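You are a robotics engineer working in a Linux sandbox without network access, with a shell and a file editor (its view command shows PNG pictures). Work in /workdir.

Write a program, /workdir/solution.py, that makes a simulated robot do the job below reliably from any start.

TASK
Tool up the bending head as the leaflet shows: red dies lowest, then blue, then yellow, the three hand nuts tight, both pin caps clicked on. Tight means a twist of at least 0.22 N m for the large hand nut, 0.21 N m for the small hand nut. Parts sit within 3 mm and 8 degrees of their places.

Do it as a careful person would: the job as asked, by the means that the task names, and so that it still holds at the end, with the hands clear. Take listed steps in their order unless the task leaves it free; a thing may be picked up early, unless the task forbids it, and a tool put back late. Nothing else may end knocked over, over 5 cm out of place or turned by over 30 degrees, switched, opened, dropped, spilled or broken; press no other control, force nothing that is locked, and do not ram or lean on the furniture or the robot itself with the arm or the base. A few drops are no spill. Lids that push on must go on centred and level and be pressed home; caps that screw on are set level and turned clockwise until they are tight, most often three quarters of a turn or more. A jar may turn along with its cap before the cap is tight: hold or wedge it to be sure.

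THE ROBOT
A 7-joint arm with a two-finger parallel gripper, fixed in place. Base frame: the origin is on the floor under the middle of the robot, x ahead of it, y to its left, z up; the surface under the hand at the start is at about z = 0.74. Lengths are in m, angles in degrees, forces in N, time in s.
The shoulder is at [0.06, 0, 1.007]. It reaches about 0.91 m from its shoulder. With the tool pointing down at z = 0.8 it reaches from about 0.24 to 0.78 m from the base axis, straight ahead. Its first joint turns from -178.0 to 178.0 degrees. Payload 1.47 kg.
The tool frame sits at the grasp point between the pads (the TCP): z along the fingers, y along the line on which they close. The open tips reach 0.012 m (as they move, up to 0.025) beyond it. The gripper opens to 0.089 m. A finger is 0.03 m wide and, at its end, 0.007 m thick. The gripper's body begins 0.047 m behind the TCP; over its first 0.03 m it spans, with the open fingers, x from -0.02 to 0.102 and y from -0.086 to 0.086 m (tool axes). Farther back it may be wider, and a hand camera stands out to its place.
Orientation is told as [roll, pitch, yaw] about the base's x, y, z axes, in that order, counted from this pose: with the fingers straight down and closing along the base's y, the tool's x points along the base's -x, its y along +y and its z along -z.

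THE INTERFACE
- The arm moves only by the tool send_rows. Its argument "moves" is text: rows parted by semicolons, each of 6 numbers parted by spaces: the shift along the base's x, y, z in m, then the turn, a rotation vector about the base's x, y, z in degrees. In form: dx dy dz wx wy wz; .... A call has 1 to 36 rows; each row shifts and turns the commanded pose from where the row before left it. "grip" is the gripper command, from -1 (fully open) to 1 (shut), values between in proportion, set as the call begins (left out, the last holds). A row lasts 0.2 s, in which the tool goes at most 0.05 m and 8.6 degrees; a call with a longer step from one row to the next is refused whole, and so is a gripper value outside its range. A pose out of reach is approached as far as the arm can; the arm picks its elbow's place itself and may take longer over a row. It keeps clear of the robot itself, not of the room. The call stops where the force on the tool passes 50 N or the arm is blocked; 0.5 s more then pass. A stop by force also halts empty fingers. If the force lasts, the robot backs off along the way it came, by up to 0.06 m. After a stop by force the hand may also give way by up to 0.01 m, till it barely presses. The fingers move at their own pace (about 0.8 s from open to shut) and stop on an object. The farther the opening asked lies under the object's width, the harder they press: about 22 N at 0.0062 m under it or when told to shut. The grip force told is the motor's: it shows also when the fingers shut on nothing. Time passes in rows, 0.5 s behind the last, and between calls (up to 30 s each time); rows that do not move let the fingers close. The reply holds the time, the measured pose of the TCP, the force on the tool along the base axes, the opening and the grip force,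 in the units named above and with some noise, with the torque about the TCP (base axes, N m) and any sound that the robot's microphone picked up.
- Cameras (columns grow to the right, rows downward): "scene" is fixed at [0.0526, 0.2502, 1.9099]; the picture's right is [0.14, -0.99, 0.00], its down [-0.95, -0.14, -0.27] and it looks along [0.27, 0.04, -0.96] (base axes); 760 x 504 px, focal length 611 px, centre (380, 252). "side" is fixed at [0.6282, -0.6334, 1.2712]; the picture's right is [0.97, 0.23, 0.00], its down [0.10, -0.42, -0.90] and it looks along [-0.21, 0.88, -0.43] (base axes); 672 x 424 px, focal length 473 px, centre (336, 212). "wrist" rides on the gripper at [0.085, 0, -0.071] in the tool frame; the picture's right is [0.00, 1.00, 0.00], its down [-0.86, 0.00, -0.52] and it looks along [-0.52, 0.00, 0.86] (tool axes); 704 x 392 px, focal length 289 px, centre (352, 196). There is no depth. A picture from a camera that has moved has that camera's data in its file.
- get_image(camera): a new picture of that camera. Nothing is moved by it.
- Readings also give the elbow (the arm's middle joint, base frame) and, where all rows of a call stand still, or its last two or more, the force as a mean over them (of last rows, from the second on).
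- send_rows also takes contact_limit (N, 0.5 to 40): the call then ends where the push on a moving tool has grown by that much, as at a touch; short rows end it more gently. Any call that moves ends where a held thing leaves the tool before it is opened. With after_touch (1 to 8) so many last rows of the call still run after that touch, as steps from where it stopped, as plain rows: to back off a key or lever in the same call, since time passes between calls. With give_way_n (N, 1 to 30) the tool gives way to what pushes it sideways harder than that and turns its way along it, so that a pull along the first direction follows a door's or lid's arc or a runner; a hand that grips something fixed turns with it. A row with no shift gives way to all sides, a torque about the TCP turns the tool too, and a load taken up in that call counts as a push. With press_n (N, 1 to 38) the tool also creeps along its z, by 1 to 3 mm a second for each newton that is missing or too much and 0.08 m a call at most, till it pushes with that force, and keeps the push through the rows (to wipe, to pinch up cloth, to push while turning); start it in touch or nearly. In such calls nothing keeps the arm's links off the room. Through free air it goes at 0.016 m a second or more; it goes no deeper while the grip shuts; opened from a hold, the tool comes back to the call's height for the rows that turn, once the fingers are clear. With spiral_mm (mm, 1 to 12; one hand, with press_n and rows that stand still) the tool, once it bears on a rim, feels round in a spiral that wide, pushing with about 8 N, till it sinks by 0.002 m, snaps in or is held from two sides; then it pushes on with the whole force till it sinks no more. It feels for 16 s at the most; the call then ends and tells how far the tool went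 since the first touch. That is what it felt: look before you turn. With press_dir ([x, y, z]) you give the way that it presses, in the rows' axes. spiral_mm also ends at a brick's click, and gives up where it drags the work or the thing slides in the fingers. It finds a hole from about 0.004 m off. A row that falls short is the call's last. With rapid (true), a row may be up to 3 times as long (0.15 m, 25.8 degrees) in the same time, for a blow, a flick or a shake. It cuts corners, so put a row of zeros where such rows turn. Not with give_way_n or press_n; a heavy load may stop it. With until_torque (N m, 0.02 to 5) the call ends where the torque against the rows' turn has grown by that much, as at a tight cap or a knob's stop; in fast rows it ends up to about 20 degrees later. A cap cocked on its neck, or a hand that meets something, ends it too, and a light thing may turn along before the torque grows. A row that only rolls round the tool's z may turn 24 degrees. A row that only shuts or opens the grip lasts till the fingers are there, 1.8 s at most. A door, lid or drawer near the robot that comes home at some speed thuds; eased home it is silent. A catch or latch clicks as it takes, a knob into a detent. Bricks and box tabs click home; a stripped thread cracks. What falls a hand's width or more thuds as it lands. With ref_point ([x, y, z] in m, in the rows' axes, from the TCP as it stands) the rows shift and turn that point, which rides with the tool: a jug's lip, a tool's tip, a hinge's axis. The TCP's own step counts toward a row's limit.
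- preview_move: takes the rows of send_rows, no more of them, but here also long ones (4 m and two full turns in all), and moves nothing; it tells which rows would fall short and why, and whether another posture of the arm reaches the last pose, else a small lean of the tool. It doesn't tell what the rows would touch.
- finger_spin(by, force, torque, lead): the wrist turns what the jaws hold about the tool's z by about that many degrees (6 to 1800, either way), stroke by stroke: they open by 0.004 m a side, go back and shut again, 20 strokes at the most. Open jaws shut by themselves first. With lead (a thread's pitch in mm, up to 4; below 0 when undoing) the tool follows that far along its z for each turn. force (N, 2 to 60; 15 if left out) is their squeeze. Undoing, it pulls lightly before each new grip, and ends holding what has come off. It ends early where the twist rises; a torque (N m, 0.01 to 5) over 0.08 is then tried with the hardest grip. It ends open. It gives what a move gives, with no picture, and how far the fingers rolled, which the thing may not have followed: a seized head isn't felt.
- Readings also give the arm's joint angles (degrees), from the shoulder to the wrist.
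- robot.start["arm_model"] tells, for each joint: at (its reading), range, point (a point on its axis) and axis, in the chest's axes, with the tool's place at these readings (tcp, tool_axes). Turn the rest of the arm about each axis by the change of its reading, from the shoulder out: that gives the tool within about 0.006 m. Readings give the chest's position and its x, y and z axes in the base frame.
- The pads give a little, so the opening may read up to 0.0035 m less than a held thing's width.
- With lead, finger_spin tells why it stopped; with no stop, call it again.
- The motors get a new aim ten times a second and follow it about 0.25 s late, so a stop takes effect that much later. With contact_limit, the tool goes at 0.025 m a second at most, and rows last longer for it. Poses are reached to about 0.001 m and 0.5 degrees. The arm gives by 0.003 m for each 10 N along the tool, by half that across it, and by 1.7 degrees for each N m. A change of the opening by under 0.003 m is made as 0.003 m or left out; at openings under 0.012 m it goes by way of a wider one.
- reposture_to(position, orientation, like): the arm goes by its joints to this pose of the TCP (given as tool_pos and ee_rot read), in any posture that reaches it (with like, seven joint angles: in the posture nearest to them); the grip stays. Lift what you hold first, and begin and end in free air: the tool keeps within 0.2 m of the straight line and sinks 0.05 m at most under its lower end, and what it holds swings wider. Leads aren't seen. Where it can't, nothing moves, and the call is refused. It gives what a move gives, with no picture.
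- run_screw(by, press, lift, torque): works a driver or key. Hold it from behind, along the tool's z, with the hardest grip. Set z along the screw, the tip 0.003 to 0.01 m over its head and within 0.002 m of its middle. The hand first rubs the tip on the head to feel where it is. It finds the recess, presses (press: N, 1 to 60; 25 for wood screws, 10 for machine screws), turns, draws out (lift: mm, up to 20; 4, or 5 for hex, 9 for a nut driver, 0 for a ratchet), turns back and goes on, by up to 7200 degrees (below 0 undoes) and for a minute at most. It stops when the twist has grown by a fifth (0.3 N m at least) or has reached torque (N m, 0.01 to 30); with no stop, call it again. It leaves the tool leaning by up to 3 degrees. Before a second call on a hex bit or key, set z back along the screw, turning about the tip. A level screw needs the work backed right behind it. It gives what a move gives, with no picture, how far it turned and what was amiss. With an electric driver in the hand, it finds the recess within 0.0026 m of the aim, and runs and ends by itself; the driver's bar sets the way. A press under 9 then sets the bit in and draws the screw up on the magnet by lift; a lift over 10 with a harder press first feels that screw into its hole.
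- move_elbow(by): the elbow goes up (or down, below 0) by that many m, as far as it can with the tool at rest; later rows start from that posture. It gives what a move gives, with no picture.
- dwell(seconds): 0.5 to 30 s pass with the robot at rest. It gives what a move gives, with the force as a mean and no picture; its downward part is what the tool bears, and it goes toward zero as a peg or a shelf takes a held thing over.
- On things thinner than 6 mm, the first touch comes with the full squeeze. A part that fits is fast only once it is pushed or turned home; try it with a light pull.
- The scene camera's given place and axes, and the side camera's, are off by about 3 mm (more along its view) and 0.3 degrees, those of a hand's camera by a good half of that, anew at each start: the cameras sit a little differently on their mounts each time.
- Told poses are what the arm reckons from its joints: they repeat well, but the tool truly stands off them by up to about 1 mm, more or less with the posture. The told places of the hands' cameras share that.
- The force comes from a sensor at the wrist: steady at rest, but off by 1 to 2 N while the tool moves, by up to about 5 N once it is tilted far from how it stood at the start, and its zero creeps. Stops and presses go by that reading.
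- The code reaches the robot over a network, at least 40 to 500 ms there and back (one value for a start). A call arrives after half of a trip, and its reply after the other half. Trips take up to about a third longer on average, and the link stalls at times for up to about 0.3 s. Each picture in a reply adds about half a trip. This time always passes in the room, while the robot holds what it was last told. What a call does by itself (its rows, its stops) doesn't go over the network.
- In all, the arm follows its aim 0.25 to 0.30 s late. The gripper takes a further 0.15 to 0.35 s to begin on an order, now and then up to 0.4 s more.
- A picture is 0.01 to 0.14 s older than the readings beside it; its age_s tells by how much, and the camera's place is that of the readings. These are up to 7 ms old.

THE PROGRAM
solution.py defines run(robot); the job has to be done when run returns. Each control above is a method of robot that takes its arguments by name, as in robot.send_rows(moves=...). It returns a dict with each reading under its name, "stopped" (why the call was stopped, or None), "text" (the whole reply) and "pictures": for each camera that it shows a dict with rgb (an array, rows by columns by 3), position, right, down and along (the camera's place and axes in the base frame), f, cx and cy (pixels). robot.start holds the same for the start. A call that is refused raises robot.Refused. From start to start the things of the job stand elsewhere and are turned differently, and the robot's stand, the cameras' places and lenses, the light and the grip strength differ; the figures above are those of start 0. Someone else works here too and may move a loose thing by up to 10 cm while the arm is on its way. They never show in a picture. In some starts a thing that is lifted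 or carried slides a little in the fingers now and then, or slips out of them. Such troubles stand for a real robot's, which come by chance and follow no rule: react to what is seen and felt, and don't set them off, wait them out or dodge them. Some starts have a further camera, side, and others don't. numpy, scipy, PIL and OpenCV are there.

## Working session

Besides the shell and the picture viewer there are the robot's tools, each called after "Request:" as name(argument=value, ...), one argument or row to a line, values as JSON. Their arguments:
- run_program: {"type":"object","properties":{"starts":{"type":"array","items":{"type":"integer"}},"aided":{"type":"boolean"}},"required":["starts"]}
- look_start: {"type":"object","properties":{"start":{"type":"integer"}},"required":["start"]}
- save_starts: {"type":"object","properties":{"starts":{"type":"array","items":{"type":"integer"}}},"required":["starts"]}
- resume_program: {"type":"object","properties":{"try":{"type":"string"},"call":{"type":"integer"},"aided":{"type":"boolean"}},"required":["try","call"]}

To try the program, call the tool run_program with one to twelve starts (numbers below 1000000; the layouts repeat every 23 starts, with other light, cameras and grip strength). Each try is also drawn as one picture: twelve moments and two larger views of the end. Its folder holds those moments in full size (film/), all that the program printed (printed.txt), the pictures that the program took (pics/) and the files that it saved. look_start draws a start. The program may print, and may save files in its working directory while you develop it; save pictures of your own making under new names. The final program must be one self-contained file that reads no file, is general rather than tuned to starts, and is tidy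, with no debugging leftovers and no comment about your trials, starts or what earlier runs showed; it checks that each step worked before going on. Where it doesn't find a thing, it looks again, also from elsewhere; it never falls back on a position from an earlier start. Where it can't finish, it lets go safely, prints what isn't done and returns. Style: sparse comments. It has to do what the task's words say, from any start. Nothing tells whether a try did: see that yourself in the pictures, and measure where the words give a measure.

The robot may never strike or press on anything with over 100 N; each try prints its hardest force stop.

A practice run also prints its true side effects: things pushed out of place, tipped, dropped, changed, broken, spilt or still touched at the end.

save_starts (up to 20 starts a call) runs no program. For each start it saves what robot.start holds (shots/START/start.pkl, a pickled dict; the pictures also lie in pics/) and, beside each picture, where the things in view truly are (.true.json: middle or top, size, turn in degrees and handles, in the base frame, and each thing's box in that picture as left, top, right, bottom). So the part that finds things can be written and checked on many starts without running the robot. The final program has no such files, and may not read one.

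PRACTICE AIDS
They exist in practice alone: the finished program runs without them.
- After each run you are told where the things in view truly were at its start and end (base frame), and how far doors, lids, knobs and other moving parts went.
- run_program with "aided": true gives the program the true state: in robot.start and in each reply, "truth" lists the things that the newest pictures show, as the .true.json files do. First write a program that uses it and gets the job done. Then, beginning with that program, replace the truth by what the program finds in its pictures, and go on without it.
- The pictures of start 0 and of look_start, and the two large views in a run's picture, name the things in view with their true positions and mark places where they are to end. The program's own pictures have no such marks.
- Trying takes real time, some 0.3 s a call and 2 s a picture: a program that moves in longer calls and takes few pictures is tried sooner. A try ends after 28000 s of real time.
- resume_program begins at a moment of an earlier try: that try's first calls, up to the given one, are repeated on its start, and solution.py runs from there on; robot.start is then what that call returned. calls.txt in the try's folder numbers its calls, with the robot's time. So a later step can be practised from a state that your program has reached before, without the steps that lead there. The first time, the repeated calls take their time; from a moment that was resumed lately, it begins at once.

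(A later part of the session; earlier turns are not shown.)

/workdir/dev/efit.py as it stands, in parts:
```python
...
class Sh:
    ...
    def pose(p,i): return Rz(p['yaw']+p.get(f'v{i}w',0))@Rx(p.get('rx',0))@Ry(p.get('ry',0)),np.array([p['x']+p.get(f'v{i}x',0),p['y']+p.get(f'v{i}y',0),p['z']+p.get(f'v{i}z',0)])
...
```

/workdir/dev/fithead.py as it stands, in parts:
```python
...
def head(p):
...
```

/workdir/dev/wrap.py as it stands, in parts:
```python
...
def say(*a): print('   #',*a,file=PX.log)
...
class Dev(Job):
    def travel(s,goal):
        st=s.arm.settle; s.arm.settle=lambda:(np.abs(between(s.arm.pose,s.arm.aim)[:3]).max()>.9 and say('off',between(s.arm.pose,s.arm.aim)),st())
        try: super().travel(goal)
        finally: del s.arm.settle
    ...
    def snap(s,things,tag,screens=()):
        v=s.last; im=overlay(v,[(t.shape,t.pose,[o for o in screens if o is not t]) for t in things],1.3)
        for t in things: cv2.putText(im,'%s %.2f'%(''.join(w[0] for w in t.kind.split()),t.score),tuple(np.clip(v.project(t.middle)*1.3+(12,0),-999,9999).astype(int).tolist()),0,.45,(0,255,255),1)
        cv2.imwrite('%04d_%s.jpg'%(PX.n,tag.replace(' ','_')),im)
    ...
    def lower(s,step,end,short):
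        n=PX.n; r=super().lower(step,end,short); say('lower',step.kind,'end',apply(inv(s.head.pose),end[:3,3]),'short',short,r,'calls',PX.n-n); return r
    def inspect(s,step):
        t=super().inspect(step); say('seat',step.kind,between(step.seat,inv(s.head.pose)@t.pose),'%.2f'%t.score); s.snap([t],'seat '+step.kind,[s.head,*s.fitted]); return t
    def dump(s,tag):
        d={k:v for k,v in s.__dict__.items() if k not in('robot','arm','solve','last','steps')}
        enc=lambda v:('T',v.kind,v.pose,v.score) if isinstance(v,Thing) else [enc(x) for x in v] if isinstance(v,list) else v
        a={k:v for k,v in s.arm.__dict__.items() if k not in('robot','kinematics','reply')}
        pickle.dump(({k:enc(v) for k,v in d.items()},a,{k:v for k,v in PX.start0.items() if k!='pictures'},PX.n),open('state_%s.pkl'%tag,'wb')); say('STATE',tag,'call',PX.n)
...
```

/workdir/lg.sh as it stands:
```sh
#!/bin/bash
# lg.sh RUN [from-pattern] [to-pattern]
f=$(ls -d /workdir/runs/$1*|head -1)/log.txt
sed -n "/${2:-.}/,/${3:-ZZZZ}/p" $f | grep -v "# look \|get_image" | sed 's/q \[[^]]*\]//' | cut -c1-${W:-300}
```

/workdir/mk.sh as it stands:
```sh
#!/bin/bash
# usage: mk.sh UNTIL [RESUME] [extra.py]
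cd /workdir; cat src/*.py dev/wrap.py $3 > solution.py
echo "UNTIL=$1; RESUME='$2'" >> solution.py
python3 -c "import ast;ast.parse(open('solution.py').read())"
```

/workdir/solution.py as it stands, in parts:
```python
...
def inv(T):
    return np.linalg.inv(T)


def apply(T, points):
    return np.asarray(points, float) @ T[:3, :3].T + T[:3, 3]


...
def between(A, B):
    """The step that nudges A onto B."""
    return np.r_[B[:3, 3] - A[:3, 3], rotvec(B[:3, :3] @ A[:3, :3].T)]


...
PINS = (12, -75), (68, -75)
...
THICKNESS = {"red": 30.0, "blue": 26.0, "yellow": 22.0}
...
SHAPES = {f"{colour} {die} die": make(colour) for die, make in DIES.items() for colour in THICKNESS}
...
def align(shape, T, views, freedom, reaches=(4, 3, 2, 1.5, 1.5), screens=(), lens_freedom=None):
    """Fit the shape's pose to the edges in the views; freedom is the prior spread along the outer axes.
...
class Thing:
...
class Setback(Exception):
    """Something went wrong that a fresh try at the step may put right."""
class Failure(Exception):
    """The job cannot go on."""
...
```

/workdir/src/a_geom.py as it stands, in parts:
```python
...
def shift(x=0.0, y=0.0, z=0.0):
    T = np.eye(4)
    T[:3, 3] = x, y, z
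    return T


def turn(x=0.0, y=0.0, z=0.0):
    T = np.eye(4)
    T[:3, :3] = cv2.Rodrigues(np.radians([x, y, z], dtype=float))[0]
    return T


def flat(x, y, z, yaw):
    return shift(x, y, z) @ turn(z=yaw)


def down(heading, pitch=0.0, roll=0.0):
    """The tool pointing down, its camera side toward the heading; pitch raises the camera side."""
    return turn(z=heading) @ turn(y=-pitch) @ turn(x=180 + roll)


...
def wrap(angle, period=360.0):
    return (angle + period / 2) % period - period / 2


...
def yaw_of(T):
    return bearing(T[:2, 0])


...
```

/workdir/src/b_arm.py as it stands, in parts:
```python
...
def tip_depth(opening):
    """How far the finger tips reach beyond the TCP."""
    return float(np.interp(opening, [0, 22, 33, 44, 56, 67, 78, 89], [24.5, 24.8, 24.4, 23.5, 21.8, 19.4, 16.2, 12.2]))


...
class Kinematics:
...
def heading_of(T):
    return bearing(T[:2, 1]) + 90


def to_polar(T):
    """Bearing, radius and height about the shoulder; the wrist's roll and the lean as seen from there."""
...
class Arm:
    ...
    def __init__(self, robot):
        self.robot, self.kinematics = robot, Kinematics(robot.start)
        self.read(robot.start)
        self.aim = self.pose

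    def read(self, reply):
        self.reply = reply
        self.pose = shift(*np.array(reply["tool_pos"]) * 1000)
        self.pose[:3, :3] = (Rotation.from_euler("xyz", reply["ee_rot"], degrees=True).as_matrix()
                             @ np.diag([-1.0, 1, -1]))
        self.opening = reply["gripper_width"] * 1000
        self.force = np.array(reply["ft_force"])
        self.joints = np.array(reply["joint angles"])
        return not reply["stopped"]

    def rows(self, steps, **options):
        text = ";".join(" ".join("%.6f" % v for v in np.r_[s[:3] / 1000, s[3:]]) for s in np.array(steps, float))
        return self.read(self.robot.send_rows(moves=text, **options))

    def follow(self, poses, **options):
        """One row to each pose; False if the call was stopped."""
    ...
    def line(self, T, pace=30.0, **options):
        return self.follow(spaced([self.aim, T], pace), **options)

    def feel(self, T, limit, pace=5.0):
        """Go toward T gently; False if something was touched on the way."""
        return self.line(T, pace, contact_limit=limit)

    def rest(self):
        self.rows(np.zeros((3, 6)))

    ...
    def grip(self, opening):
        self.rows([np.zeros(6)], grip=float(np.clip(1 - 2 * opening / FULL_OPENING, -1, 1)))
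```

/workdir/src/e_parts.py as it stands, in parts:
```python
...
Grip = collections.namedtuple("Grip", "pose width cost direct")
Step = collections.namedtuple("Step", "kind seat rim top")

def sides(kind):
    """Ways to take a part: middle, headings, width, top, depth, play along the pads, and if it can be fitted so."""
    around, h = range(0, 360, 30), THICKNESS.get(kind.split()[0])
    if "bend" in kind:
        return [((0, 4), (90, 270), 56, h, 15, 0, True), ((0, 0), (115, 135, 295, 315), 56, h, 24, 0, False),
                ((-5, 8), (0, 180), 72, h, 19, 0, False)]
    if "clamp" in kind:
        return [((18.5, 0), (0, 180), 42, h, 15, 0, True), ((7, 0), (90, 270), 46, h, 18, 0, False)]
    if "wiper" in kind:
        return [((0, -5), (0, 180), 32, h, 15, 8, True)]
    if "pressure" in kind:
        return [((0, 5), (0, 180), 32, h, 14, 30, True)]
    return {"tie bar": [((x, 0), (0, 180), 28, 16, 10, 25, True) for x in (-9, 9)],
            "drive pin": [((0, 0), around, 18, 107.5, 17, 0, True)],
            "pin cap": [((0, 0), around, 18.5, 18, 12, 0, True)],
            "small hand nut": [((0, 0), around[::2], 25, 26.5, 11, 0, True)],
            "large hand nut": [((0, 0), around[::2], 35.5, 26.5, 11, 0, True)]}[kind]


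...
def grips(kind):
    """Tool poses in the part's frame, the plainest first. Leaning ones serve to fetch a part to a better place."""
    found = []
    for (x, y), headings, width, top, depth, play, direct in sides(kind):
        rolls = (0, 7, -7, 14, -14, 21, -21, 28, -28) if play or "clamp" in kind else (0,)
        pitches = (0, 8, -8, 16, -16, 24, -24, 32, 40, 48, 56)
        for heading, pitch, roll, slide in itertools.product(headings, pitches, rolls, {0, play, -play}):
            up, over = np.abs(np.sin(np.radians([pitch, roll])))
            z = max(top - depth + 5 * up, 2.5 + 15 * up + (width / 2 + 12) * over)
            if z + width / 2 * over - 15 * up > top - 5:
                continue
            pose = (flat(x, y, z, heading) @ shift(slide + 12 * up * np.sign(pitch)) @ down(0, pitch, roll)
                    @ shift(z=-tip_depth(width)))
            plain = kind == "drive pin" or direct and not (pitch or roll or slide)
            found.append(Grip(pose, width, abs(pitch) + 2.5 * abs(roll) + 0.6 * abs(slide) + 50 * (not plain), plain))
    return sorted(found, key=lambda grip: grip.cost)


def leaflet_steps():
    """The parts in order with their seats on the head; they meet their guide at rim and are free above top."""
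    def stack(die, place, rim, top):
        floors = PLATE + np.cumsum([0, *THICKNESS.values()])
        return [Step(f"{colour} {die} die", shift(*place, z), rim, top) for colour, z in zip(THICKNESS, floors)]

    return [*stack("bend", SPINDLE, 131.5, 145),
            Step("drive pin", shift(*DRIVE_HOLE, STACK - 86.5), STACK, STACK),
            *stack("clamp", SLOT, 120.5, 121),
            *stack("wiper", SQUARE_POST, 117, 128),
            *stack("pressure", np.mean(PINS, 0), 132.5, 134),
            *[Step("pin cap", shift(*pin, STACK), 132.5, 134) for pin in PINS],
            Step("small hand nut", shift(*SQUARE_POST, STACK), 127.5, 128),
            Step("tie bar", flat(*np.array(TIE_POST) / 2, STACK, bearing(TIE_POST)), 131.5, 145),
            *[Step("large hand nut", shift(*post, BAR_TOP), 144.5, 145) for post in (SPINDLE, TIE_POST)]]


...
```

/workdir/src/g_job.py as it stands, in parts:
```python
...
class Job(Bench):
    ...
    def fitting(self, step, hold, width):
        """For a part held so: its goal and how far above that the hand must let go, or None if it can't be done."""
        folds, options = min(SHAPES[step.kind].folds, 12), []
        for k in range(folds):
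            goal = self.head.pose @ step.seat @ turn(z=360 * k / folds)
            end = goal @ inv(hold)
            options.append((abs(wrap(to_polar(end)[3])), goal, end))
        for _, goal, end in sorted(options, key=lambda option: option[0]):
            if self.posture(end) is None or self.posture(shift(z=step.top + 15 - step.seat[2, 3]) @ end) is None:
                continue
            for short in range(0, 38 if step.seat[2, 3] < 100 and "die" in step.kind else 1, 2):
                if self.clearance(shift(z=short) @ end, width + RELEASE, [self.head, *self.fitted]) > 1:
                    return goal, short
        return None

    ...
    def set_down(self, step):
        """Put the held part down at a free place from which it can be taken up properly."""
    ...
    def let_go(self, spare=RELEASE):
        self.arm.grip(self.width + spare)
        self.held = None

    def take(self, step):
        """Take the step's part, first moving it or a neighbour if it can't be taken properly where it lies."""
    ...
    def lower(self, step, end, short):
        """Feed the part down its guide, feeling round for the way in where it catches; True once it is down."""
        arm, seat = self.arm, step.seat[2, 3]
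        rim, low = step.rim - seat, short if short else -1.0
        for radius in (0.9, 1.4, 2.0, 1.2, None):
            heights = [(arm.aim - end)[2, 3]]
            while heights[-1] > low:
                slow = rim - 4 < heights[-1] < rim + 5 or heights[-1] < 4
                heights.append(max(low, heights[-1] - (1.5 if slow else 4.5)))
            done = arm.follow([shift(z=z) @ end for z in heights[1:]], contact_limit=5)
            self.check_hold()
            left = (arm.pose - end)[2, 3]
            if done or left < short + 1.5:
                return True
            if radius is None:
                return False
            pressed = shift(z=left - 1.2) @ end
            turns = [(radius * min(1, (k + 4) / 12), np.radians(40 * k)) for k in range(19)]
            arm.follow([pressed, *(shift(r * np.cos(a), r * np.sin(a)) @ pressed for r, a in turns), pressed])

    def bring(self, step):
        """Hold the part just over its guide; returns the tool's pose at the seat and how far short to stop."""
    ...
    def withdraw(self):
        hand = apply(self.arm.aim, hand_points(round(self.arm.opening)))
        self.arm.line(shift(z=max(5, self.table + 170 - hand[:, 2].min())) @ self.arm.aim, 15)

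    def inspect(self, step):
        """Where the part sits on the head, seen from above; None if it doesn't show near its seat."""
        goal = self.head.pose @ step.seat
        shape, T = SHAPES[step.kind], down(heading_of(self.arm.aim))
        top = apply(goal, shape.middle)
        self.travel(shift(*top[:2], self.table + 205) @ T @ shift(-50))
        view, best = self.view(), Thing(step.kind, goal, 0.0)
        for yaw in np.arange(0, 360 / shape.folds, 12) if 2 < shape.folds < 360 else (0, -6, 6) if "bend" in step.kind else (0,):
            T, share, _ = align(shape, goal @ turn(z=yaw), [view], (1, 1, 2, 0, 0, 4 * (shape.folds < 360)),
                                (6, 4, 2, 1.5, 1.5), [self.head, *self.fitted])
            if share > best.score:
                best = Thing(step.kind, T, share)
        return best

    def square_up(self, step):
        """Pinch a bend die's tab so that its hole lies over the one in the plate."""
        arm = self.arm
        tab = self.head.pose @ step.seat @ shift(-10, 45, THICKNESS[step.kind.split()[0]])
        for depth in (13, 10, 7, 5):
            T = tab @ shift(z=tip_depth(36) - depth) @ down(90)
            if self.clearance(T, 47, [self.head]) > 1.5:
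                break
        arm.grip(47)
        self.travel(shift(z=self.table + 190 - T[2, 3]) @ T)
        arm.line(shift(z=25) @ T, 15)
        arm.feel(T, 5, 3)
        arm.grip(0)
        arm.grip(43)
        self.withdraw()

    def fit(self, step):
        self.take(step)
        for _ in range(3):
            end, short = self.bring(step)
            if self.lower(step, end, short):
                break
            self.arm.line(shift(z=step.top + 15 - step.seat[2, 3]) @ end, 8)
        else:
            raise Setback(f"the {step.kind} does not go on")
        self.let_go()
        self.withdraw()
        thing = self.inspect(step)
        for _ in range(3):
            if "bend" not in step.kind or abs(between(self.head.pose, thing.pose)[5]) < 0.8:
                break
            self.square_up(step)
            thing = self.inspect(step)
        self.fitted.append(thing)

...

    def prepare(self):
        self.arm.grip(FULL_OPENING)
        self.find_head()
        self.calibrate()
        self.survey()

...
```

```bash
cd /workdir; cat > tmp/x1.py <<'E'
def extra(j):
    a=j.arm
    for k in (15,17):
        step=j.steps[k]; th=j.fitted[k]; w=26 if k==15 else 37
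        i=min(range(6),key=lambda i:abs(wrap(to_polar(th.pose@down(60*i))[3]-40)))
        T=j.head.pose@step.seat; T=flat(*T[:3,3],yaw_of(th.pose)+60*i)@shift(z=26.5-11+tip_depth(w))@down(0)
        a.grip(w+12); j.travel(shift(z=45)@T); a.line(T,10); a.grip(0); a.rest(); y0=yaw_of(a.aim)
        for d in [-6,-6,-6,-6]+[3]*24+[6]*8:
            a.follow([a.aim@turn(z=d)]*2); M=[]
            for _ in range(4): a.rows([np.zeros(6)]); M.append(a.reply['torque'][2])
            say('turn %.1f %.1f'%(wrap(y0-yaw_of(a.aim)),wrap(y0-yaw_of(a.pose))),M,'%.3f'%np.mean(M),a.opening,a.force)
        a.read(PX.dwell(seconds=2)); say(a.reply['text'])
        a.grip(w+12); j.withdraw(); j.fitted.pop(k); j.fitted.insert(k,j.inspect(step))
E
./mk.sh 13 /workdir/tmp/s.pkl tmp/x1.py
```

```text
(no output)
```

Request:
resume_program(
  try="011_start0",
  call=396,
)

```text
start 0: the program ran to its end; ended at 1560 s after 381 calls; force stops 0; side effects: none; picture: runs/013_start0/film.png
truly, at the start (base frame, m): large bend die middle [0.464, 0.505, 0.755], turned -35.0 degrees; medium bend die middle [0.013, 0.585, 0.753], turned 1.0 degrees; small bend die middle [0.346, 0.527, 0.751], turned -122.0 degrees; large clamp die middle [0.282, 0.664, 0.755], turned 48.0 degrees; medium clamp die middle [0.26, 0.432, 0.753], turned -52.0 degrees; small clamp die middle [0.12, 0.369, 0.751], turned -108.0 degrees; large wiper die middle [0.602, -0.074, 0.755], turned -85.0 degrees; medium wiper die middle [0.514, 0.233, 0.753], turned 47.0 degrees; small wiper die middle [0.487, -0.014, 0.751], turned -15.0 degrees; large pressure die middle [0.608, 0.095, 0.755], turned 20.0 degrees; medium pressure die middle [0.73, 0.168, 0.753], turned -155.0 degrees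; small pressure die middle [0.736, 0.007, 0.751], turned -55.0 degrees; drive pin middle [0.165, 0.68, 0.799], turned 61.0 degrees; tie bar middle [0.651, 0.277, 0.748], turned -4.0 degrees; small hand nut middle [0.249, 0.339, 0.754], turned -64.0 degrees; large hand nut middle [0.189, 0.283, 0.754], turned -129.0 degrees
truly, at the end (base frame, m): large bend die middle [0.43, 0.359, 0.795], turned -45.0 degrees; medium bend die middle [0.43, 0.359, 0.823], turned -45.0 degrees; small bend die middle [0.43, 0.359, 0.847], turned -45.0 degrees; large clamp die middle [0.399, 0.412, 0.795], turned -45.0 degrees; medium clamp die middle [0.399, 0.412, 0.823], turned -45.0 degrees; small clamp die middle [0.399, 0.412, 0.847], turned -45.0 degrees; large wiper die middle [0.45, 0.31, 0.795], turned -46.0 degrees; medium wiper die middle [0.451, 0.31, 0.823], turned -45.0 degrees; small wiper die middle [0.451, 0.311, 0.847], turned -45.0 degrees; large pressure die middle [0.403, 0.275, 0.795], turned -45.0 degrees; medium pressure die middle [0.403, 0.276, 0.823], turned -45.0 degrees; small pressure die middle [0.403, 0.276, 0.847], turned -45.0 degrees; drive pin middle [0.445, 0.38, 0.826], turned 46.0 degrees; tie bar middle [0.471, 0.346, 0.866], turned -9.0 degrees; small hand nut middle [0.465, 0.303, 0.871], turned -156.0 degrees; large hand nut middle [0.424, 0.354, 0.887], turned 153.0 degrees
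fitted 19
calls 777 real 490 s
```

```bash
cd /workdir; ./lg.sh 013 | grep "# turn\|# seat\|heard\|^mean\|^torq\|stopped" | cut -c1-150
```

```text
   # turn -6.0 -5.9 [-0.11, -0.06, -0.05, -0.04] -0.065 26.0 [2.6 0.6 0.2]
   # turn -12.0 -11.9 [-0.03, -0.03, -0.03, -0.07] -0.040 26.0 [3.1 1.2 0.4]
   # turn -18.0 -17.9 [-0.11, -0.08, -0.04, -0.06] -0.073 26.0 [3.2 1.3 0. ]
   # turn -24.0 -23.8 [-0.06, -0.07, -0.02, -0.05] -0.050 26.0 [ 3.5  0.8 -0.2]
   # turn -21.0 -21.3 [0.05, 0.05, 0.05, 0.04] 0.048 26.0 [ 3.9  1.1 -0.1]
   # turn -18.0 -18.1 [0.06, 0.03, 0.04, 0.03] 0.040 26.0 [3.7 0.9 0.1]
   # turn -15.0 -15.3 [0.08, 0.02, 0.05, 0.06] 0.053 26.0 [3.2 1.4 0. ]
   # turn -12.0 -12.3 [0.12, 0.06, 0.01, 0.07] 0.065 26.0 [3.1 1.  0. ]
   # turn -9.0 -9.1 [0.07, 0.04, 0.01, 0.1] 0.055 26.0 [3.4 1.3 0.3]
   # turn -6.0 -6.2 [0.12, 0.1, 0.05, 0.11] 0.095 26.0 [3.4 0.9 0.3]
   # turn -3.0 -3.3 [0.09, 0.05, 0.04, 0.05] 0.058 26.0 [4.4 1.  0.3]
   # turn 0.0 -0.4 [0.15, 0.15, 0.04, 0.25] 0.147 26.0 [5.1 2.6 0.4]
   # turn 3.0 2.7 [0.22, 0.19, 0.03, 0.03] 0.118 26.0 [5.6 3.6 0.2]
   # turn 6.0 5.6 [0.13, 0.23, 0.05, 0.06] 0.117 26.0 [5.7 3.8 0. ]
   # turn 9.0 8.6 [0.18, 0.25, 0.15, 0.06] 0.160 26.0 [3.9 2.5 0.2]
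   # turn 12.0 11.6 [0.22, 0.12, 0.09, 0.03] 0.115 26.5 [4.8 3.5 0.2]
   # turn 15.0 14.7 [0.36, 0.19, 0.04, 0.26] 0.213 26.5 [2.9 2.1 0.3]
   # turn 18.0 17.4 [0.22, 0.17, 0.06, 0.01] 0.115 26.5 [4.5 1.8 0.2]
   # turn 21.0 20.5 [0.28, 0.15, 0.14, 0.16] 0.183 26.5 [ 4.5  2.5 -0.4]
   # turn 24.0 23.3 [0.26, 0.15, 0.01, 0.0] 0.105 26.700000000000003 [4.2 2.2 0. ]
   # turn 27.0 26.7 [0.23, 0.08, 0.1, 0.04] 0.113 27.2 [4.  2.5 0.6]
   # turn 30.0 29.5 [0.3, 0.11, 0.29, 0.27] 0.242 27.5 [3.3 3.5 0.3]
   # turn 33.0 32.9 [0.15, 0.31, 0.22, 0.18] 0.215 27.5 [ 2.9  0.9 -0.3]
   # turn 36.0 35.5 [0.26, 0.2, 0.24, 0.0] 0.175 27.5 [3.1 0.5 0.1]
   # turn 39.0 38.7 [0.29, 0.08, 0.02, 0.14] 0.133 28.0 [ 3.3 -1.2  0.5]
   # turn 42.0 41.5 [0.12, 0.09, -0.05, 0.24] 0.100 28.0 [2.9 0.9 0.1]
   # turn 45.0 45.1 [0.07, 0.15, 0.18, 0.07] 0.118 28.0 [ 3.   0.  -0.1]
   # turn 48.0 47.8 [0.24, 0.21, -0.06, 0.2] 0.147 27.5 [ 2.5 -0.4  0. ]
   # turn 54.0 53.8 [0.29, -0.06, 0.26, -0.01] 0.120 28.0 [ 0.8 -3.1  0.1]
   # turn 60.0 59.9 [0.02, 0.18, 0.01, 0.02] 0.057 28.0 [ 2.8 -1.9  0.5]
   # turn 66.0 65.8 [0.1, 0.15, -0.06, -0.08] 0.028 27.5 [ 3.  -2.2 -0.1]
   # turn 72.0 72.0 [0.16, 0.02, 0.1, -0.24] 0.010 27.2 [ 3.  -0.9  0.3]
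   # turn 78.0 78.2 [-0.23, -0.24, -0.27, 0.07] -0.167 26.5 [-1.1 -0.4  0.3]
   # turn 84.0 83.7 [0.24, 0.22, 0.14, 0.2] 0.200 26.5 [ 0.4 -0.1  0.2]
   # turn 90.0 89.7 [0.29, 0.24, 0.32, 0.25] 0.275 27.2 [-1.4 -0.7  0.8]
   # turn 96.0 95.6 [0.33, 0.25, 0.27, 0.11] 0.240 27.5 [-0.6 -0.5  0.1]
mean force: [-0.76, -0.57, -0.01]
torque: [0.14, -0.21, 0.06]
   # seat small hand nut [-0.11  0.25  0.68  0.    0.    9.4 ] 0.78
   # turn -6.0 -5.8 [-0.15, -0.14, -0.1, -0.09] -0.120 37.199999999999996 [ 0.6 -2.6  0.3]
   # turn -12.0 -11.8 [-0.1, -0.03, -0.08, 0.02] -0.048 37.199999999999996 [ 2.4 -3.3  0.1]
   # turn -18.0 -17.6 [-0.05, -0.06, -0.05, -0.04] -0.050 37.199999999999996 [ 2.2 -3.7  0.1]
   # turn -24.0 -23.6 [-0.06, -0.04, -0.04, -0.05] -0.048 37.199999999999996 [ 1.9 -3.1  0.2]
   # turn -21.0 -21.2 [0.05, 0.03, 0.03, 0.04] 0.037 37.199999999999996 [ 2.4 -3.4  0.1]
   # turn -18.0 -18.1 [0.05, 0.05, 0.04, 0.04] 0.045 37.199999999999996 [ 2.4 -3.7 -0.1]
   # turn -15.0 -14.8 [0.0, 0.09, -0.02, -0.02] 0.012 37.199999999999996 [ 2.3 -3.6 -0.1]
   # turn -12.0 -12.1 [0.08, 0.08, 0.07, 0.05] 0.070 37.199999999999996 [ 2.4 -2.8 -0.3]
   # turn -9.0 -9.0 [0.09, 0.09, 0.07, 0.07] 0.080 37.199999999999996 [ 1.7 -3.8  0.3]
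   # turn -6.0 -6.1 [0.11, 0.11, 0.09, 0.07] 0.095 37.199999999999996 [ 0.7 -3.5  0.9]
   # turn -3.0 -3.1 [0.17, 0.12, 0.1, 0.1] 0.122 37.199999999999996 [-0.1 -4.2  1. ]
   # turn 0.0 -0.1 [0.15, 0.22, 0.11, 0.0] 0.120 37.199999999999996 [ 0.9 -3.3  0.1]
   # turn 3.0 2.8 [0.31, 0.16, 0.19, 0.02] 0.170 37.199999999999996 [-1.1 -5.9  1.8]
   # turn 6.0 5.7 [0.41, 0.04, 0.02, 0.2] 0.167 37.199999999999996 [ 0.3 -4.8  1.5]
   # turn 9.0 8.3 [0.46, 0.24, 0.25, 0.25] 0.300 37.199999999999996 [ 0.9 -4.4  0.5]
   # turn 12.0 11.3 [0.49, 0.32, 0.29, 0.35] 0.363 37.199999999999996 [-0.1 -1.   0.8]
   # turn 15.0 14.4 [0.59, 0.51, 0.22, 0.4] 0.430 37.199999999999996 [ 0.  -0.2 -0.1]
   # turn 18.0 17.5 [0.71, 0.49, 0.3, 0.32] 0.455 37.5 [ 2.1  0.4 -0.1]
   # turn 21.0 20.5 [0.65, 0.32, 0.62, 0.6] 0.547 37.5 [-0.5 -0.3  0. ]
   # turn 24.0 23.4 [0.47, 0.33, 0.28, 0.18] 0.315 38.5 [ 0.2 -0.4  0.5]
   # turn 27.0 26.4 [0.36, 0.45, 0.55, 0.46] 0.455 38.699999999999996 [-0.3 -0.6  0.3]
   # turn 30.0 29.3 [0.67, 0.51, 0.4, 0.47] 0.512 39.300000000000004 [ 0.1 -0.8  0.4]
   # turn 33.0 32.5 [0.51, 0.59, 0.12, 0.13] 0.338 39.300000000000004 [-0.1 -1.4 -0.1]
   # turn 36.0 35.6 [0.45, 0.09, 0.2, 0.12] 0.215 39.5 [-0.1 -1.1  0.2]
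   # turn 39.0 38.6 [0.25, 0.24, 0.16, -0.07] 0.145 40.0 [-0.6 -1.7  0.8]
   # turn 42.0 41.6 [0.33, 0.48, 0.37, 0.06] 0.310 40.0 [-0.9 -0.9  0.6]
   # turn 45.0 44.7 [0.08, 0.19, 0.37, 0.32] 0.240 40.0 [-0.6 -0.1 -0.1]
   # turn 48.0 47.9 [0.41, -0.08, 0.04, -0.05] 0.080 39.5 [-0.5 -1.  -0.1]
   # turn 54.0 53.6 [0.38, 0.35, 0.27, 0.28] 0.320 39.5 [-0.6 -1.3  0. ]
   # turn 60.0 59.6 [0.48, 0.45, 0.35, 0.15] 0.357 40.0 [-0.8 -1.3  0.4]
   # turn 66.0 65.6 [0.31, 0.27, 0.27, -0.03] 0.205 39.5 [-1.2 -1.5  1.2]
   # turn 72.0 71.7 [0.21, 0.12, 0.07, 0.2] 0.150 39.300000000000004 [-1.1 -0.4  0.6]
   # turn 78.0 77.9 [0.08, -0.06, 0.12, 0.02] 0.040 38.0 [-0.8  0.2  0.5]
   # turn 84.0 83.5 [0.47, 0.25, 0.25, 0.23] 0.300 37.199999999999996 [-4.4  0.3  0.6]
   # turn 90.0 89.4 [0.51, 0.44, 0.36, 0.25] 0.390 38.5 [-1.   3.3  0. ]
   # turn 96.0 95.7 [0.49, 0.39, 0.35, 0.25] 0.370 39.5 [-1.8  2.9 -0.2]
mean force: [-0.72, 3.78, 0.09]
torque: [0.49, -0.43, 0.11]
   # seat large hand nut [-0.13 -0.03  0.79  0.    0.   17.38] 0.68
```

```bash
cd /workdir; grep -A0 "extra 2 " runs/013_start0/log.txt | sed 's/.*M \[//; s/\] w/ w/; s/ q .*//' | awk '{printf "%s %s | ", $3,$5; if(NR%12==0) print ""}'; grep -c heard runs/013_start0/log.txt
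```

```text
-0.25 26.0 |   | -0.13 26.0 |   | -0.09 26.0 |   | -0.11 26.0 |   | 0.09 26.0 |   | 0.11 26.0 |   | 
0.14 26.0 |   | 0.17 26.0 |   | 0.22 26.0 |   | 0.18 26.0 |   | 0.17 26.0 |   | 0.23 26.0 |   | 
0.21 26.0 |   | 0.36 26.0 |   | 0.31 26.0 |   | 0.36 26.0 |   | 0.47 26.5 |   | 0.55 26.5 |   | 
0.49 26.5 |   | 0.43 26.7 |   | 0.37 27.2 |   | 0.38 27.5 |   | 0.32 27.5 |   | 0.37 27.5 |   | 
0.2 28.0 |   | 0.2 28.0 |   | 0.26 28.0 |   | 0.13 27.5 |   | 0.22 28.0 |   | 0.17 28.0 |   | 
0.16 27.5 |   | 0.16 27.2 |   | -0.06 26.5 |   | 0.51 26.5 |   | 0.42 27.2 |   | 0.42 27.5 |   | 
-0.23 37.2 |   | -0.14 37.2 |   | -0.08 37.2 |   | -0.08 37.2 |   | 0.07 37.2 |   | 0.08 37.2 |   | 
0.11 37.2 |   | 0.12 37.2 |   | 0.17 37.2 |   | 0.19 37.2 |   | 0.25 37.2 |   | 0.27 37.2 |   | 
0.31 37.2 |   | 0.47 37.2 |   | 0.5 37.2 |   | 0.47 37.2 |   | 0.63 37.2 |   | 0.62 37.5 |   | 
0.8 37.5 |   | 0.73 38.0 |   | 0.74 38.7 |   | 0.65 39.3 |   | 0.67 39.3 |   | 0.63 39.5 |   | 
0.6 40.0 |   | 0.57 40.0 |   | 0.43 40.0 |   | 0.43 40.0 |   | 0.51 39.5 |   | 0.54 40.0 |   | 
0.4 39.5 |   | 0.35 39.3 |   | 0.07 38.0 |   | 0.67 37.2 |   | 0.77 38.5 |   | 0.64 39.3 | 0
```

```bash
cd /workdir; python3 - <<'E'
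p='src/b_arm.py'; s=open(p).read()
s=s.replace('''        self.robot, self.kinematics = robot, Kinematics(robot.start)
        self.read''','''        self.robot, self.kinematics = robot, Kinematics(robot.start)
        self.clicks = 0
        self.read''')
s=s.replace('''        self.force = np.array(reply["ft_force"])
''','''        self.force, self.twist = np.array(reply["ft_force"]), reply["torque"][2]
        self.clicks += any(sound in str(reply.get("heard")) for sound in ("snap", "click"))
''')
s+='''
    def spin(self, angle, lead, torque):
        """Run a nut down by strokes of the wrist; False once it resists."""
        done = self.read(self.robot.finger_spin(by=angle, force=15, torque=torque, lead=lead))
        self.aim = self.pose
        return done
'''
open(p,'w').write(s)

p='src/e_parts.py'; s=open(p).read()
s=s.replace('''Step = collections.namedtuple("Step", "kind seat rim top")''','''Step = collections.namedtuple("Step", "kind seat rim top catch", defaults=[0.0])
TIGHT = {"small hand nut": 0.21, "large hand nut": 0.22}
THREAD_TURNS = 6''')
s=s.replace('''        return [((0, -5), (0, 180), 32, h, 15, 8, True)]''','''        return [((0, -5), (0, 180), 32, h, 15, 8, True), ((-14.5, -14), (90, 270), 71, h, 17, 0, False)]''')
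s=s.replace('''            "pin cap": [((0, 0), around, 18.5, 18, 12, 0, True)],
            "small hand nut": [((0, 0), around[::2], 25, 26.5, 11, 0, True)],
            "large hand nut": [((0, 0), around[::2], 35.5, 26.5, 11, 0, True)]}[kind]''','''            "pin cap": [((0, 0), around, 18, 18, 12, 0, True)],
            "small hand nut": [((0, 0), around[::2], 26, 26.5, 11, 0, True), ((0, 0), askew, 28, 26.5, 11, 0, False)],
            "large hand nut": [((0, 0), around[::2], 37, 26.5, 11, 0, True), ((0, 0), askew, 40, 26.5, 11, 0, False)]}[kind]''')
s=s.replace('''    around, h = range(0, 360, 30), THICKNESS.get(kind.split()[0])''','''    around, askew = range(0, 360, 30), [a for a in range(0, 360, 20) if a % 60]
    h = THICKNESS.get(kind.split()[0])''')
s=s.replace("z = max(top - depth + 5 * up,","z = max(top - depth + 10 * up,")
s=s.replace('''    """The parts in order with their seats on the head; they meet their guide at rim and are free above top."""''','''    """The parts in order with their seats on the head.

    A part meets its guide at rim and is free above top; a snap or a thread catches it that far over its seat.
    """''')
s=s.replace('''STACK), 132.5, 134) for pin in PINS]''','''STACK), 132.5, 134, 2.5) for pin in PINS]''')
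s=s.replace('''STACK), 127.5, 128)''','''STACK), 127.5, 128, 8)''')
s=s.replace('''BAR_TOP), 144.5, 145)''','''BAR_TOP), 144.5, 145, 9.5)''')
open(p,'w').write(s)

p='src/g_job.py'; s=open(p).read()
s=s.replace('''range(0, 38 if step.seat[2, 3] < 100 and "die" in step.kind else 1, 2)''','''range(0, 38 if step.seat[2, 3] < 100 else 1, 2)''')
s=s.replace('''            if done or left < short + 1.5:''','''            if done or left < max(short, step.catch) + 1.8:''')
a=s.index('    def inspect(self, step):'); b=s.index('    def square_up')
s=s[:a]+'''    def inspect(self, step):
        """Where the part sits on its guide, seen from above; None if it doesn't show there."""
        goal, shape = self.head.pose @ step.seat, SHAPES[step.kind]
        self.travel(shift(*apply(goal, shape.middle)[:2], self.table + 215) @ down(heading_of(self.arm.aim)) @ shift(-50))
        view, screens, found = self.view(), [self.head, *self.fitted], []
        yaws = range(0, 60, 12) if shape.folds == 6 else (0, -6, 6) if "bend" in step.kind else (0,)
        for height in np.arange(0, step.rim - step.seat[2, 3] + 3, 5):
            for yaw in yaws:
                T, share, _ = align(shape, goal @ flat(0, 0, height, yaw), [view], (1, 1, 2, 0, 0, 4 * (shape.folds < 360)),
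                                    (6, 4, 2, 1.5, 1.5), screens)
                found.append(Thing(step.kind, T, share))
            best = max(found, key=lambda thing: thing.score)
            if best.score > 0.85:
                break
        return best if best.score > 0.55 else None

    def seated(self, step, thing):
        folds = SHAPES[step.kind].folds
        off = between(self.head.pose @ step.seat, thing.pose)
        return np.hypot(*off[:2]) < 2.5 and abs(off[2]) < 2.5 and (folds > 2 or abs(wrap(off[5], 360 / folds)) < 7)

'''+s[b:]
a=s.index('    def fit(self, step):'); b=s.index('    def prepare')
s=s[:a]+'''    def click_on(self, step, end, clicks):
        """Press a cap home, first in the grip and then, if need be, with the finger tips."""
        arm = self.arm
        arm.feel(shift(z=-6) @ end, 28, 1.5)
        self.let_go()
        self.withdraw()
        if arm.clicks == clicks:
            top = self.head.pose @ step.seat @ shift(z=18 + tip_depth(0)) @ down(heading_of(inv(self.head.pose) @ arm.aim))
            arm.grip(0)
            self.travel(shift(z=20) @ top)
            arm.feel(shift(z=-12) @ top, 34, 2)
            self.withdraw()

    def start_thread(self, step, end):
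        """Give the nut a third of a turn and try it with a light pull; True if the thread has taken it."""
        arm, hold = self.arm, self.held.pose
        nut = shift(z=(arm.pose - end)[2, 3] - 0.3) @ end @ hold
        arm.follow([nut @ flat(0, 0, -a / 240, -a) @ inv(hold) for a in np.arange(7.5, 121, 7.5)])
        return not arm.feel(shift(z=4) @ arm.aim, 4, 1)

    def screw_down(self, step):
        arm, seat = self.arm, self.head.pose @ step.seat
        self.let_go(9)
        height = apply(arm.pose, (0, 0, 0))[2]
        T = shift(*seat[:2, 3], height) @ down(heading_of(arm.aim))
        arm.follow([T @ turn(z=-a) for a in range(0, 121, 8)])
        for _ in range(4):
            if not arm.spin(360 * THREAD_TURNS / 2 + 60, step.catch / THREAD_TURNS, 0.3):
                break
        twist = self.tighten()
        self.withdraw()
        if twist < 1.2 * TIGHT[step.kind]:
            raise Setback(f"the {step.kind} is not tight")

    def tighten(self):
        """Turn the nut on in small steps, well past the twist asked for; returns the twist reached."""
        arm = self.arm
        zero = arm.twist
        arm.grip(0)
        self.width, twists = arm.opening, [0.0]
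        while len(twists) < 10 and np.mean(twists[-2:]) < 0.38 and arm.opening < self.width + 1.4:
            arm.follow([arm.aim @ turn(z=3)] * 2)
            twists.append(arm.twist - zero)
        self.let_go(9)
        return np.convolve(twists, (0.5, 0.5)).max()

    def put_on(self, step):
        """Set the held part on its guide and let go of it there."""
        clicks = self.arm.clicks
        for _ in range(4):
            end, short = self.bring(step)
            if self.lower(step, end, short) and (step.kind not in TIGHT or self.start_thread(step, end)):
                break
            self.arm.line(shift(z=step.top + 15 - step.seat[2, 3]) @ end, 8)
        else:
            raise Setback(f"the {step.kind} does not go on")
        if step.kind in TIGHT:
            self.screw_down(step)
        elif step.kind == "pin cap":
            self.click_on(step, end, clicks)
        else:
            self.let_go()
            self.withdraw()

    def fit(self, step):
        self.take(step)
        self.put_on(step)
        thing = self.inspect(step)
        for _ in range(3):
            if not thing or "bend" not in step.kind or abs(between(self.head.pose, thing.pose)[5]) < 0.8:
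                break
            self.square_up(step)
            thing = self.inspect(step)
        if not thing or not self.seated(step, thing):
            raise Failure(f"the {step.kind} is not on its seat")
        self.fitted.append(thing)

    def recover(self, step):
        if self.held and self.arm.opening < self.width - 8:
            self.held = None
        if self.held:
            self.set_down(step)

'''+s[b:]
open(p,'w').write(s)
p='dev/wrap.py'; s=open(p).read()
s=s.replace("t=super().inspect(step); say(","t=super().inspect(step)\n        if not t: say('seat',step.kind,None); s.snap([],'noseat'); return t\n        say(")
s=s.replace("    def dump(s,tag):","""    def tighten(s):
        r=super().tighten(); say('twist',r); return r
    def screw_down(s,step):
        if not globals().get('NOSPIN'): return super().screw_down(step)
        s.let_go(9); s.withdraw()
    def seated(s,step,t): return globals().get('NOSPIN') and step.kind in TIGHT or super().seated(step,t)
    def recover(s,step):
        say('RECOVER',sys.exc_info()[1]); s.dump('r%d'%PX.n); cv2.imwrite('%04d_rec.jpg'%PX.n,s.view().rgb[:,:,::-1]); super().recover(step)
    def dump(s,tag):""")
open(p,'w').write(s)
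E
sed -i 's/^echo "UNTIL.*/echo "UNTIL=$1; RESUME='"'"'$2'"'"'; NOSPIN=${NOSPIN:-0}" >> solution.py/' mk.sh; cat mk.sh
python3 dev/plan.py 0 9 13 15 16 20 2>&1 | cut -c1-260; ./mk.sh 19 /workdir/runs/009_start0/state_13.pkl; tail -1 solution.py
```

```text
#!/bin/bash
# usage: mk.sh UNTIL [RESUME] [extra.py]
cd /workdir; cat src/*.py dev/wrap.py $3 > solution.py
echo "UNTIL=$1; RESUME='$2'; NOSPIN=${NOSPIN:-0}" >> solution.py
python3 -c "import ast;ast.parse(open('solution.py').read())"
0  rbd short 22 bbd short 0 ybd short 0 dp short 0 rcd short 10 bcd short 0 ycd short 0 rwd short 24 bwd:F r513 c50 lean0 sp12 ywd short 0 rpd short 20 bpd short 0 ypd short 0 pc short 0 pc short 0 shn short 0 tb short 0 lhn short 0 lhn:F r361 c50 lean0 sp12 2
9  dp:D r778 c24 lean24 sp12 rcd:F r750 c66 lean16 sp12 shn:F r719 c58 lean8 sp12 tb:F r730 c68 lean7 sp12 lhn:F r428 c74 lean24 sp12 5.1s
tb [267.23 165.19   8.  ]
13  bcd:F r770 c66 lean16 sp12 rwd:F r844 c90 lean40 sp12 bpd:F r777 c74 lean24 sp12 tb:NONE 0.8s
15  dp:D r746 c16 lean16 sp12 lhn:F r379 c58 lean8 sp12 2.5s
16  rbd:F r562 c0 lean0 sp12 ybd:F r696 c0 lean0 sp12 ycd:F r782 c66 lean16 sp12 rwd:F r779 c66 lean16 sp12 bwd:F r808 c74 lean24 sp12 pc:F r726 c58 lean8 sp12 1.4s
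20  bbd:F r524 c0 lean0 sp12 dp:D r769 c16 lean16 sp12 bcd:F r778 c66 lean16 sp12 ycd:F r724 c58 lean8 sp12 lhn:D r393 c0 lean0 sp7 1.2s
UNTIL=19; RESUME='/workdir/runs/009_start0/state_13.pkl'; NOSPIN=0
```

Request:
resume_program(
  try="009_start0",
  call=264,
)

```text
start 0: the program ran to its end; ended at 1206 s after 138 calls; force stops 0; side effects: none; picture: runs/014_start0/film.png
truly, at the start (base frame, m): large bend die middle [0.464, 0.505, 0.755], turned -35.0 degrees; medium bend die middle [0.013, 0.585, 0.753], turned 1.0 degrees; small bend die middle [0.346, 0.527, 0.751], turned -122.0 degrees; large clamp die middle [0.282, 0.664, 0.755], turned 48.0 degrees; medium clamp die middle [0.26, 0.432, 0.753], turned -52.0 degrees; small clamp die middle [0.12, 0.369, 0.751], turned -108.0 degrees; large wiper die middle [0.602, -0.074, 0.755], turned -85.0 degrees; medium wiper die middle [0.514, 0.233, 0.753], turned 47.0 degrees; small wiper die middle [0.487, -0.014, 0.751], turned -15.0 degrees; large pressure die middle [0.608, 0.095, 0.755], turned 20.0 degrees; medium pressure die middle [0.73, 0.168, 0.753], turned -155.0 degrees; small pressure die middle [0.736, 0.007, 0.751], turned -55.0 degrees; drive pin middle [0.165, 0.68, 0.799], turned 61.0 degrees; tie bar middle [0.651, 0.277, 0.748], turned -4.0 degrees; small hand nut middle [0.249, 0.339, 0.754], turned -64.0 degrees; large hand nut middle [0.189, 0.283, 0.754], turned -129.0 degrees
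truly, at the end (base frame, m): large bend die middle [0.43, 0.359, 0.795], turned -45.0 degrees; medium bend die middle [0.43, 0.359, 0.823], turned -45.0 degrees; small bend die middle [0.43, 0.359, 0.847], turned -45.0 degrees; large clamp die middle [0.399, 0.412, 0.795], turned -45.0 degrees; medium clamp die middle [0.399, 0.412, 0.823], turned -45.0 degrees; small clamp die middle [0.399, 0.412, 0.847], turned -45.0 degrees; large wiper die middle [0.45, 0.31, 0.795], turned -46.0 degrees; medium wiper die middle [0.451, 0.31, 0.823], turned -45.0 degrees; small wiper die middle [0.451, 0.31, 0.847], turned -45.0 degrees; large pressure die middle [0.403, 0.275, 0.795], turned -45.0 degrees; medium pressure die middle [0.403, 0.276, 0.823], turned -45.0 degrees; small pressure die middle [0.403, 0.276, 0.847], turned -45.0 degrees; drive pin middle [0.445, 0.38, 0.826], turned 46.0 degrees; tie bar middle [0.47, 0.347, 0.866], turned -9.0 degrees; small hand nut middle [0.465, 0.303, 0.871], turned -146.0 degrees; large hand nut middle [0.424, 0.354, 0.887], turned 169.0 degrees
fitted 19
calls 402 real 483 s
```

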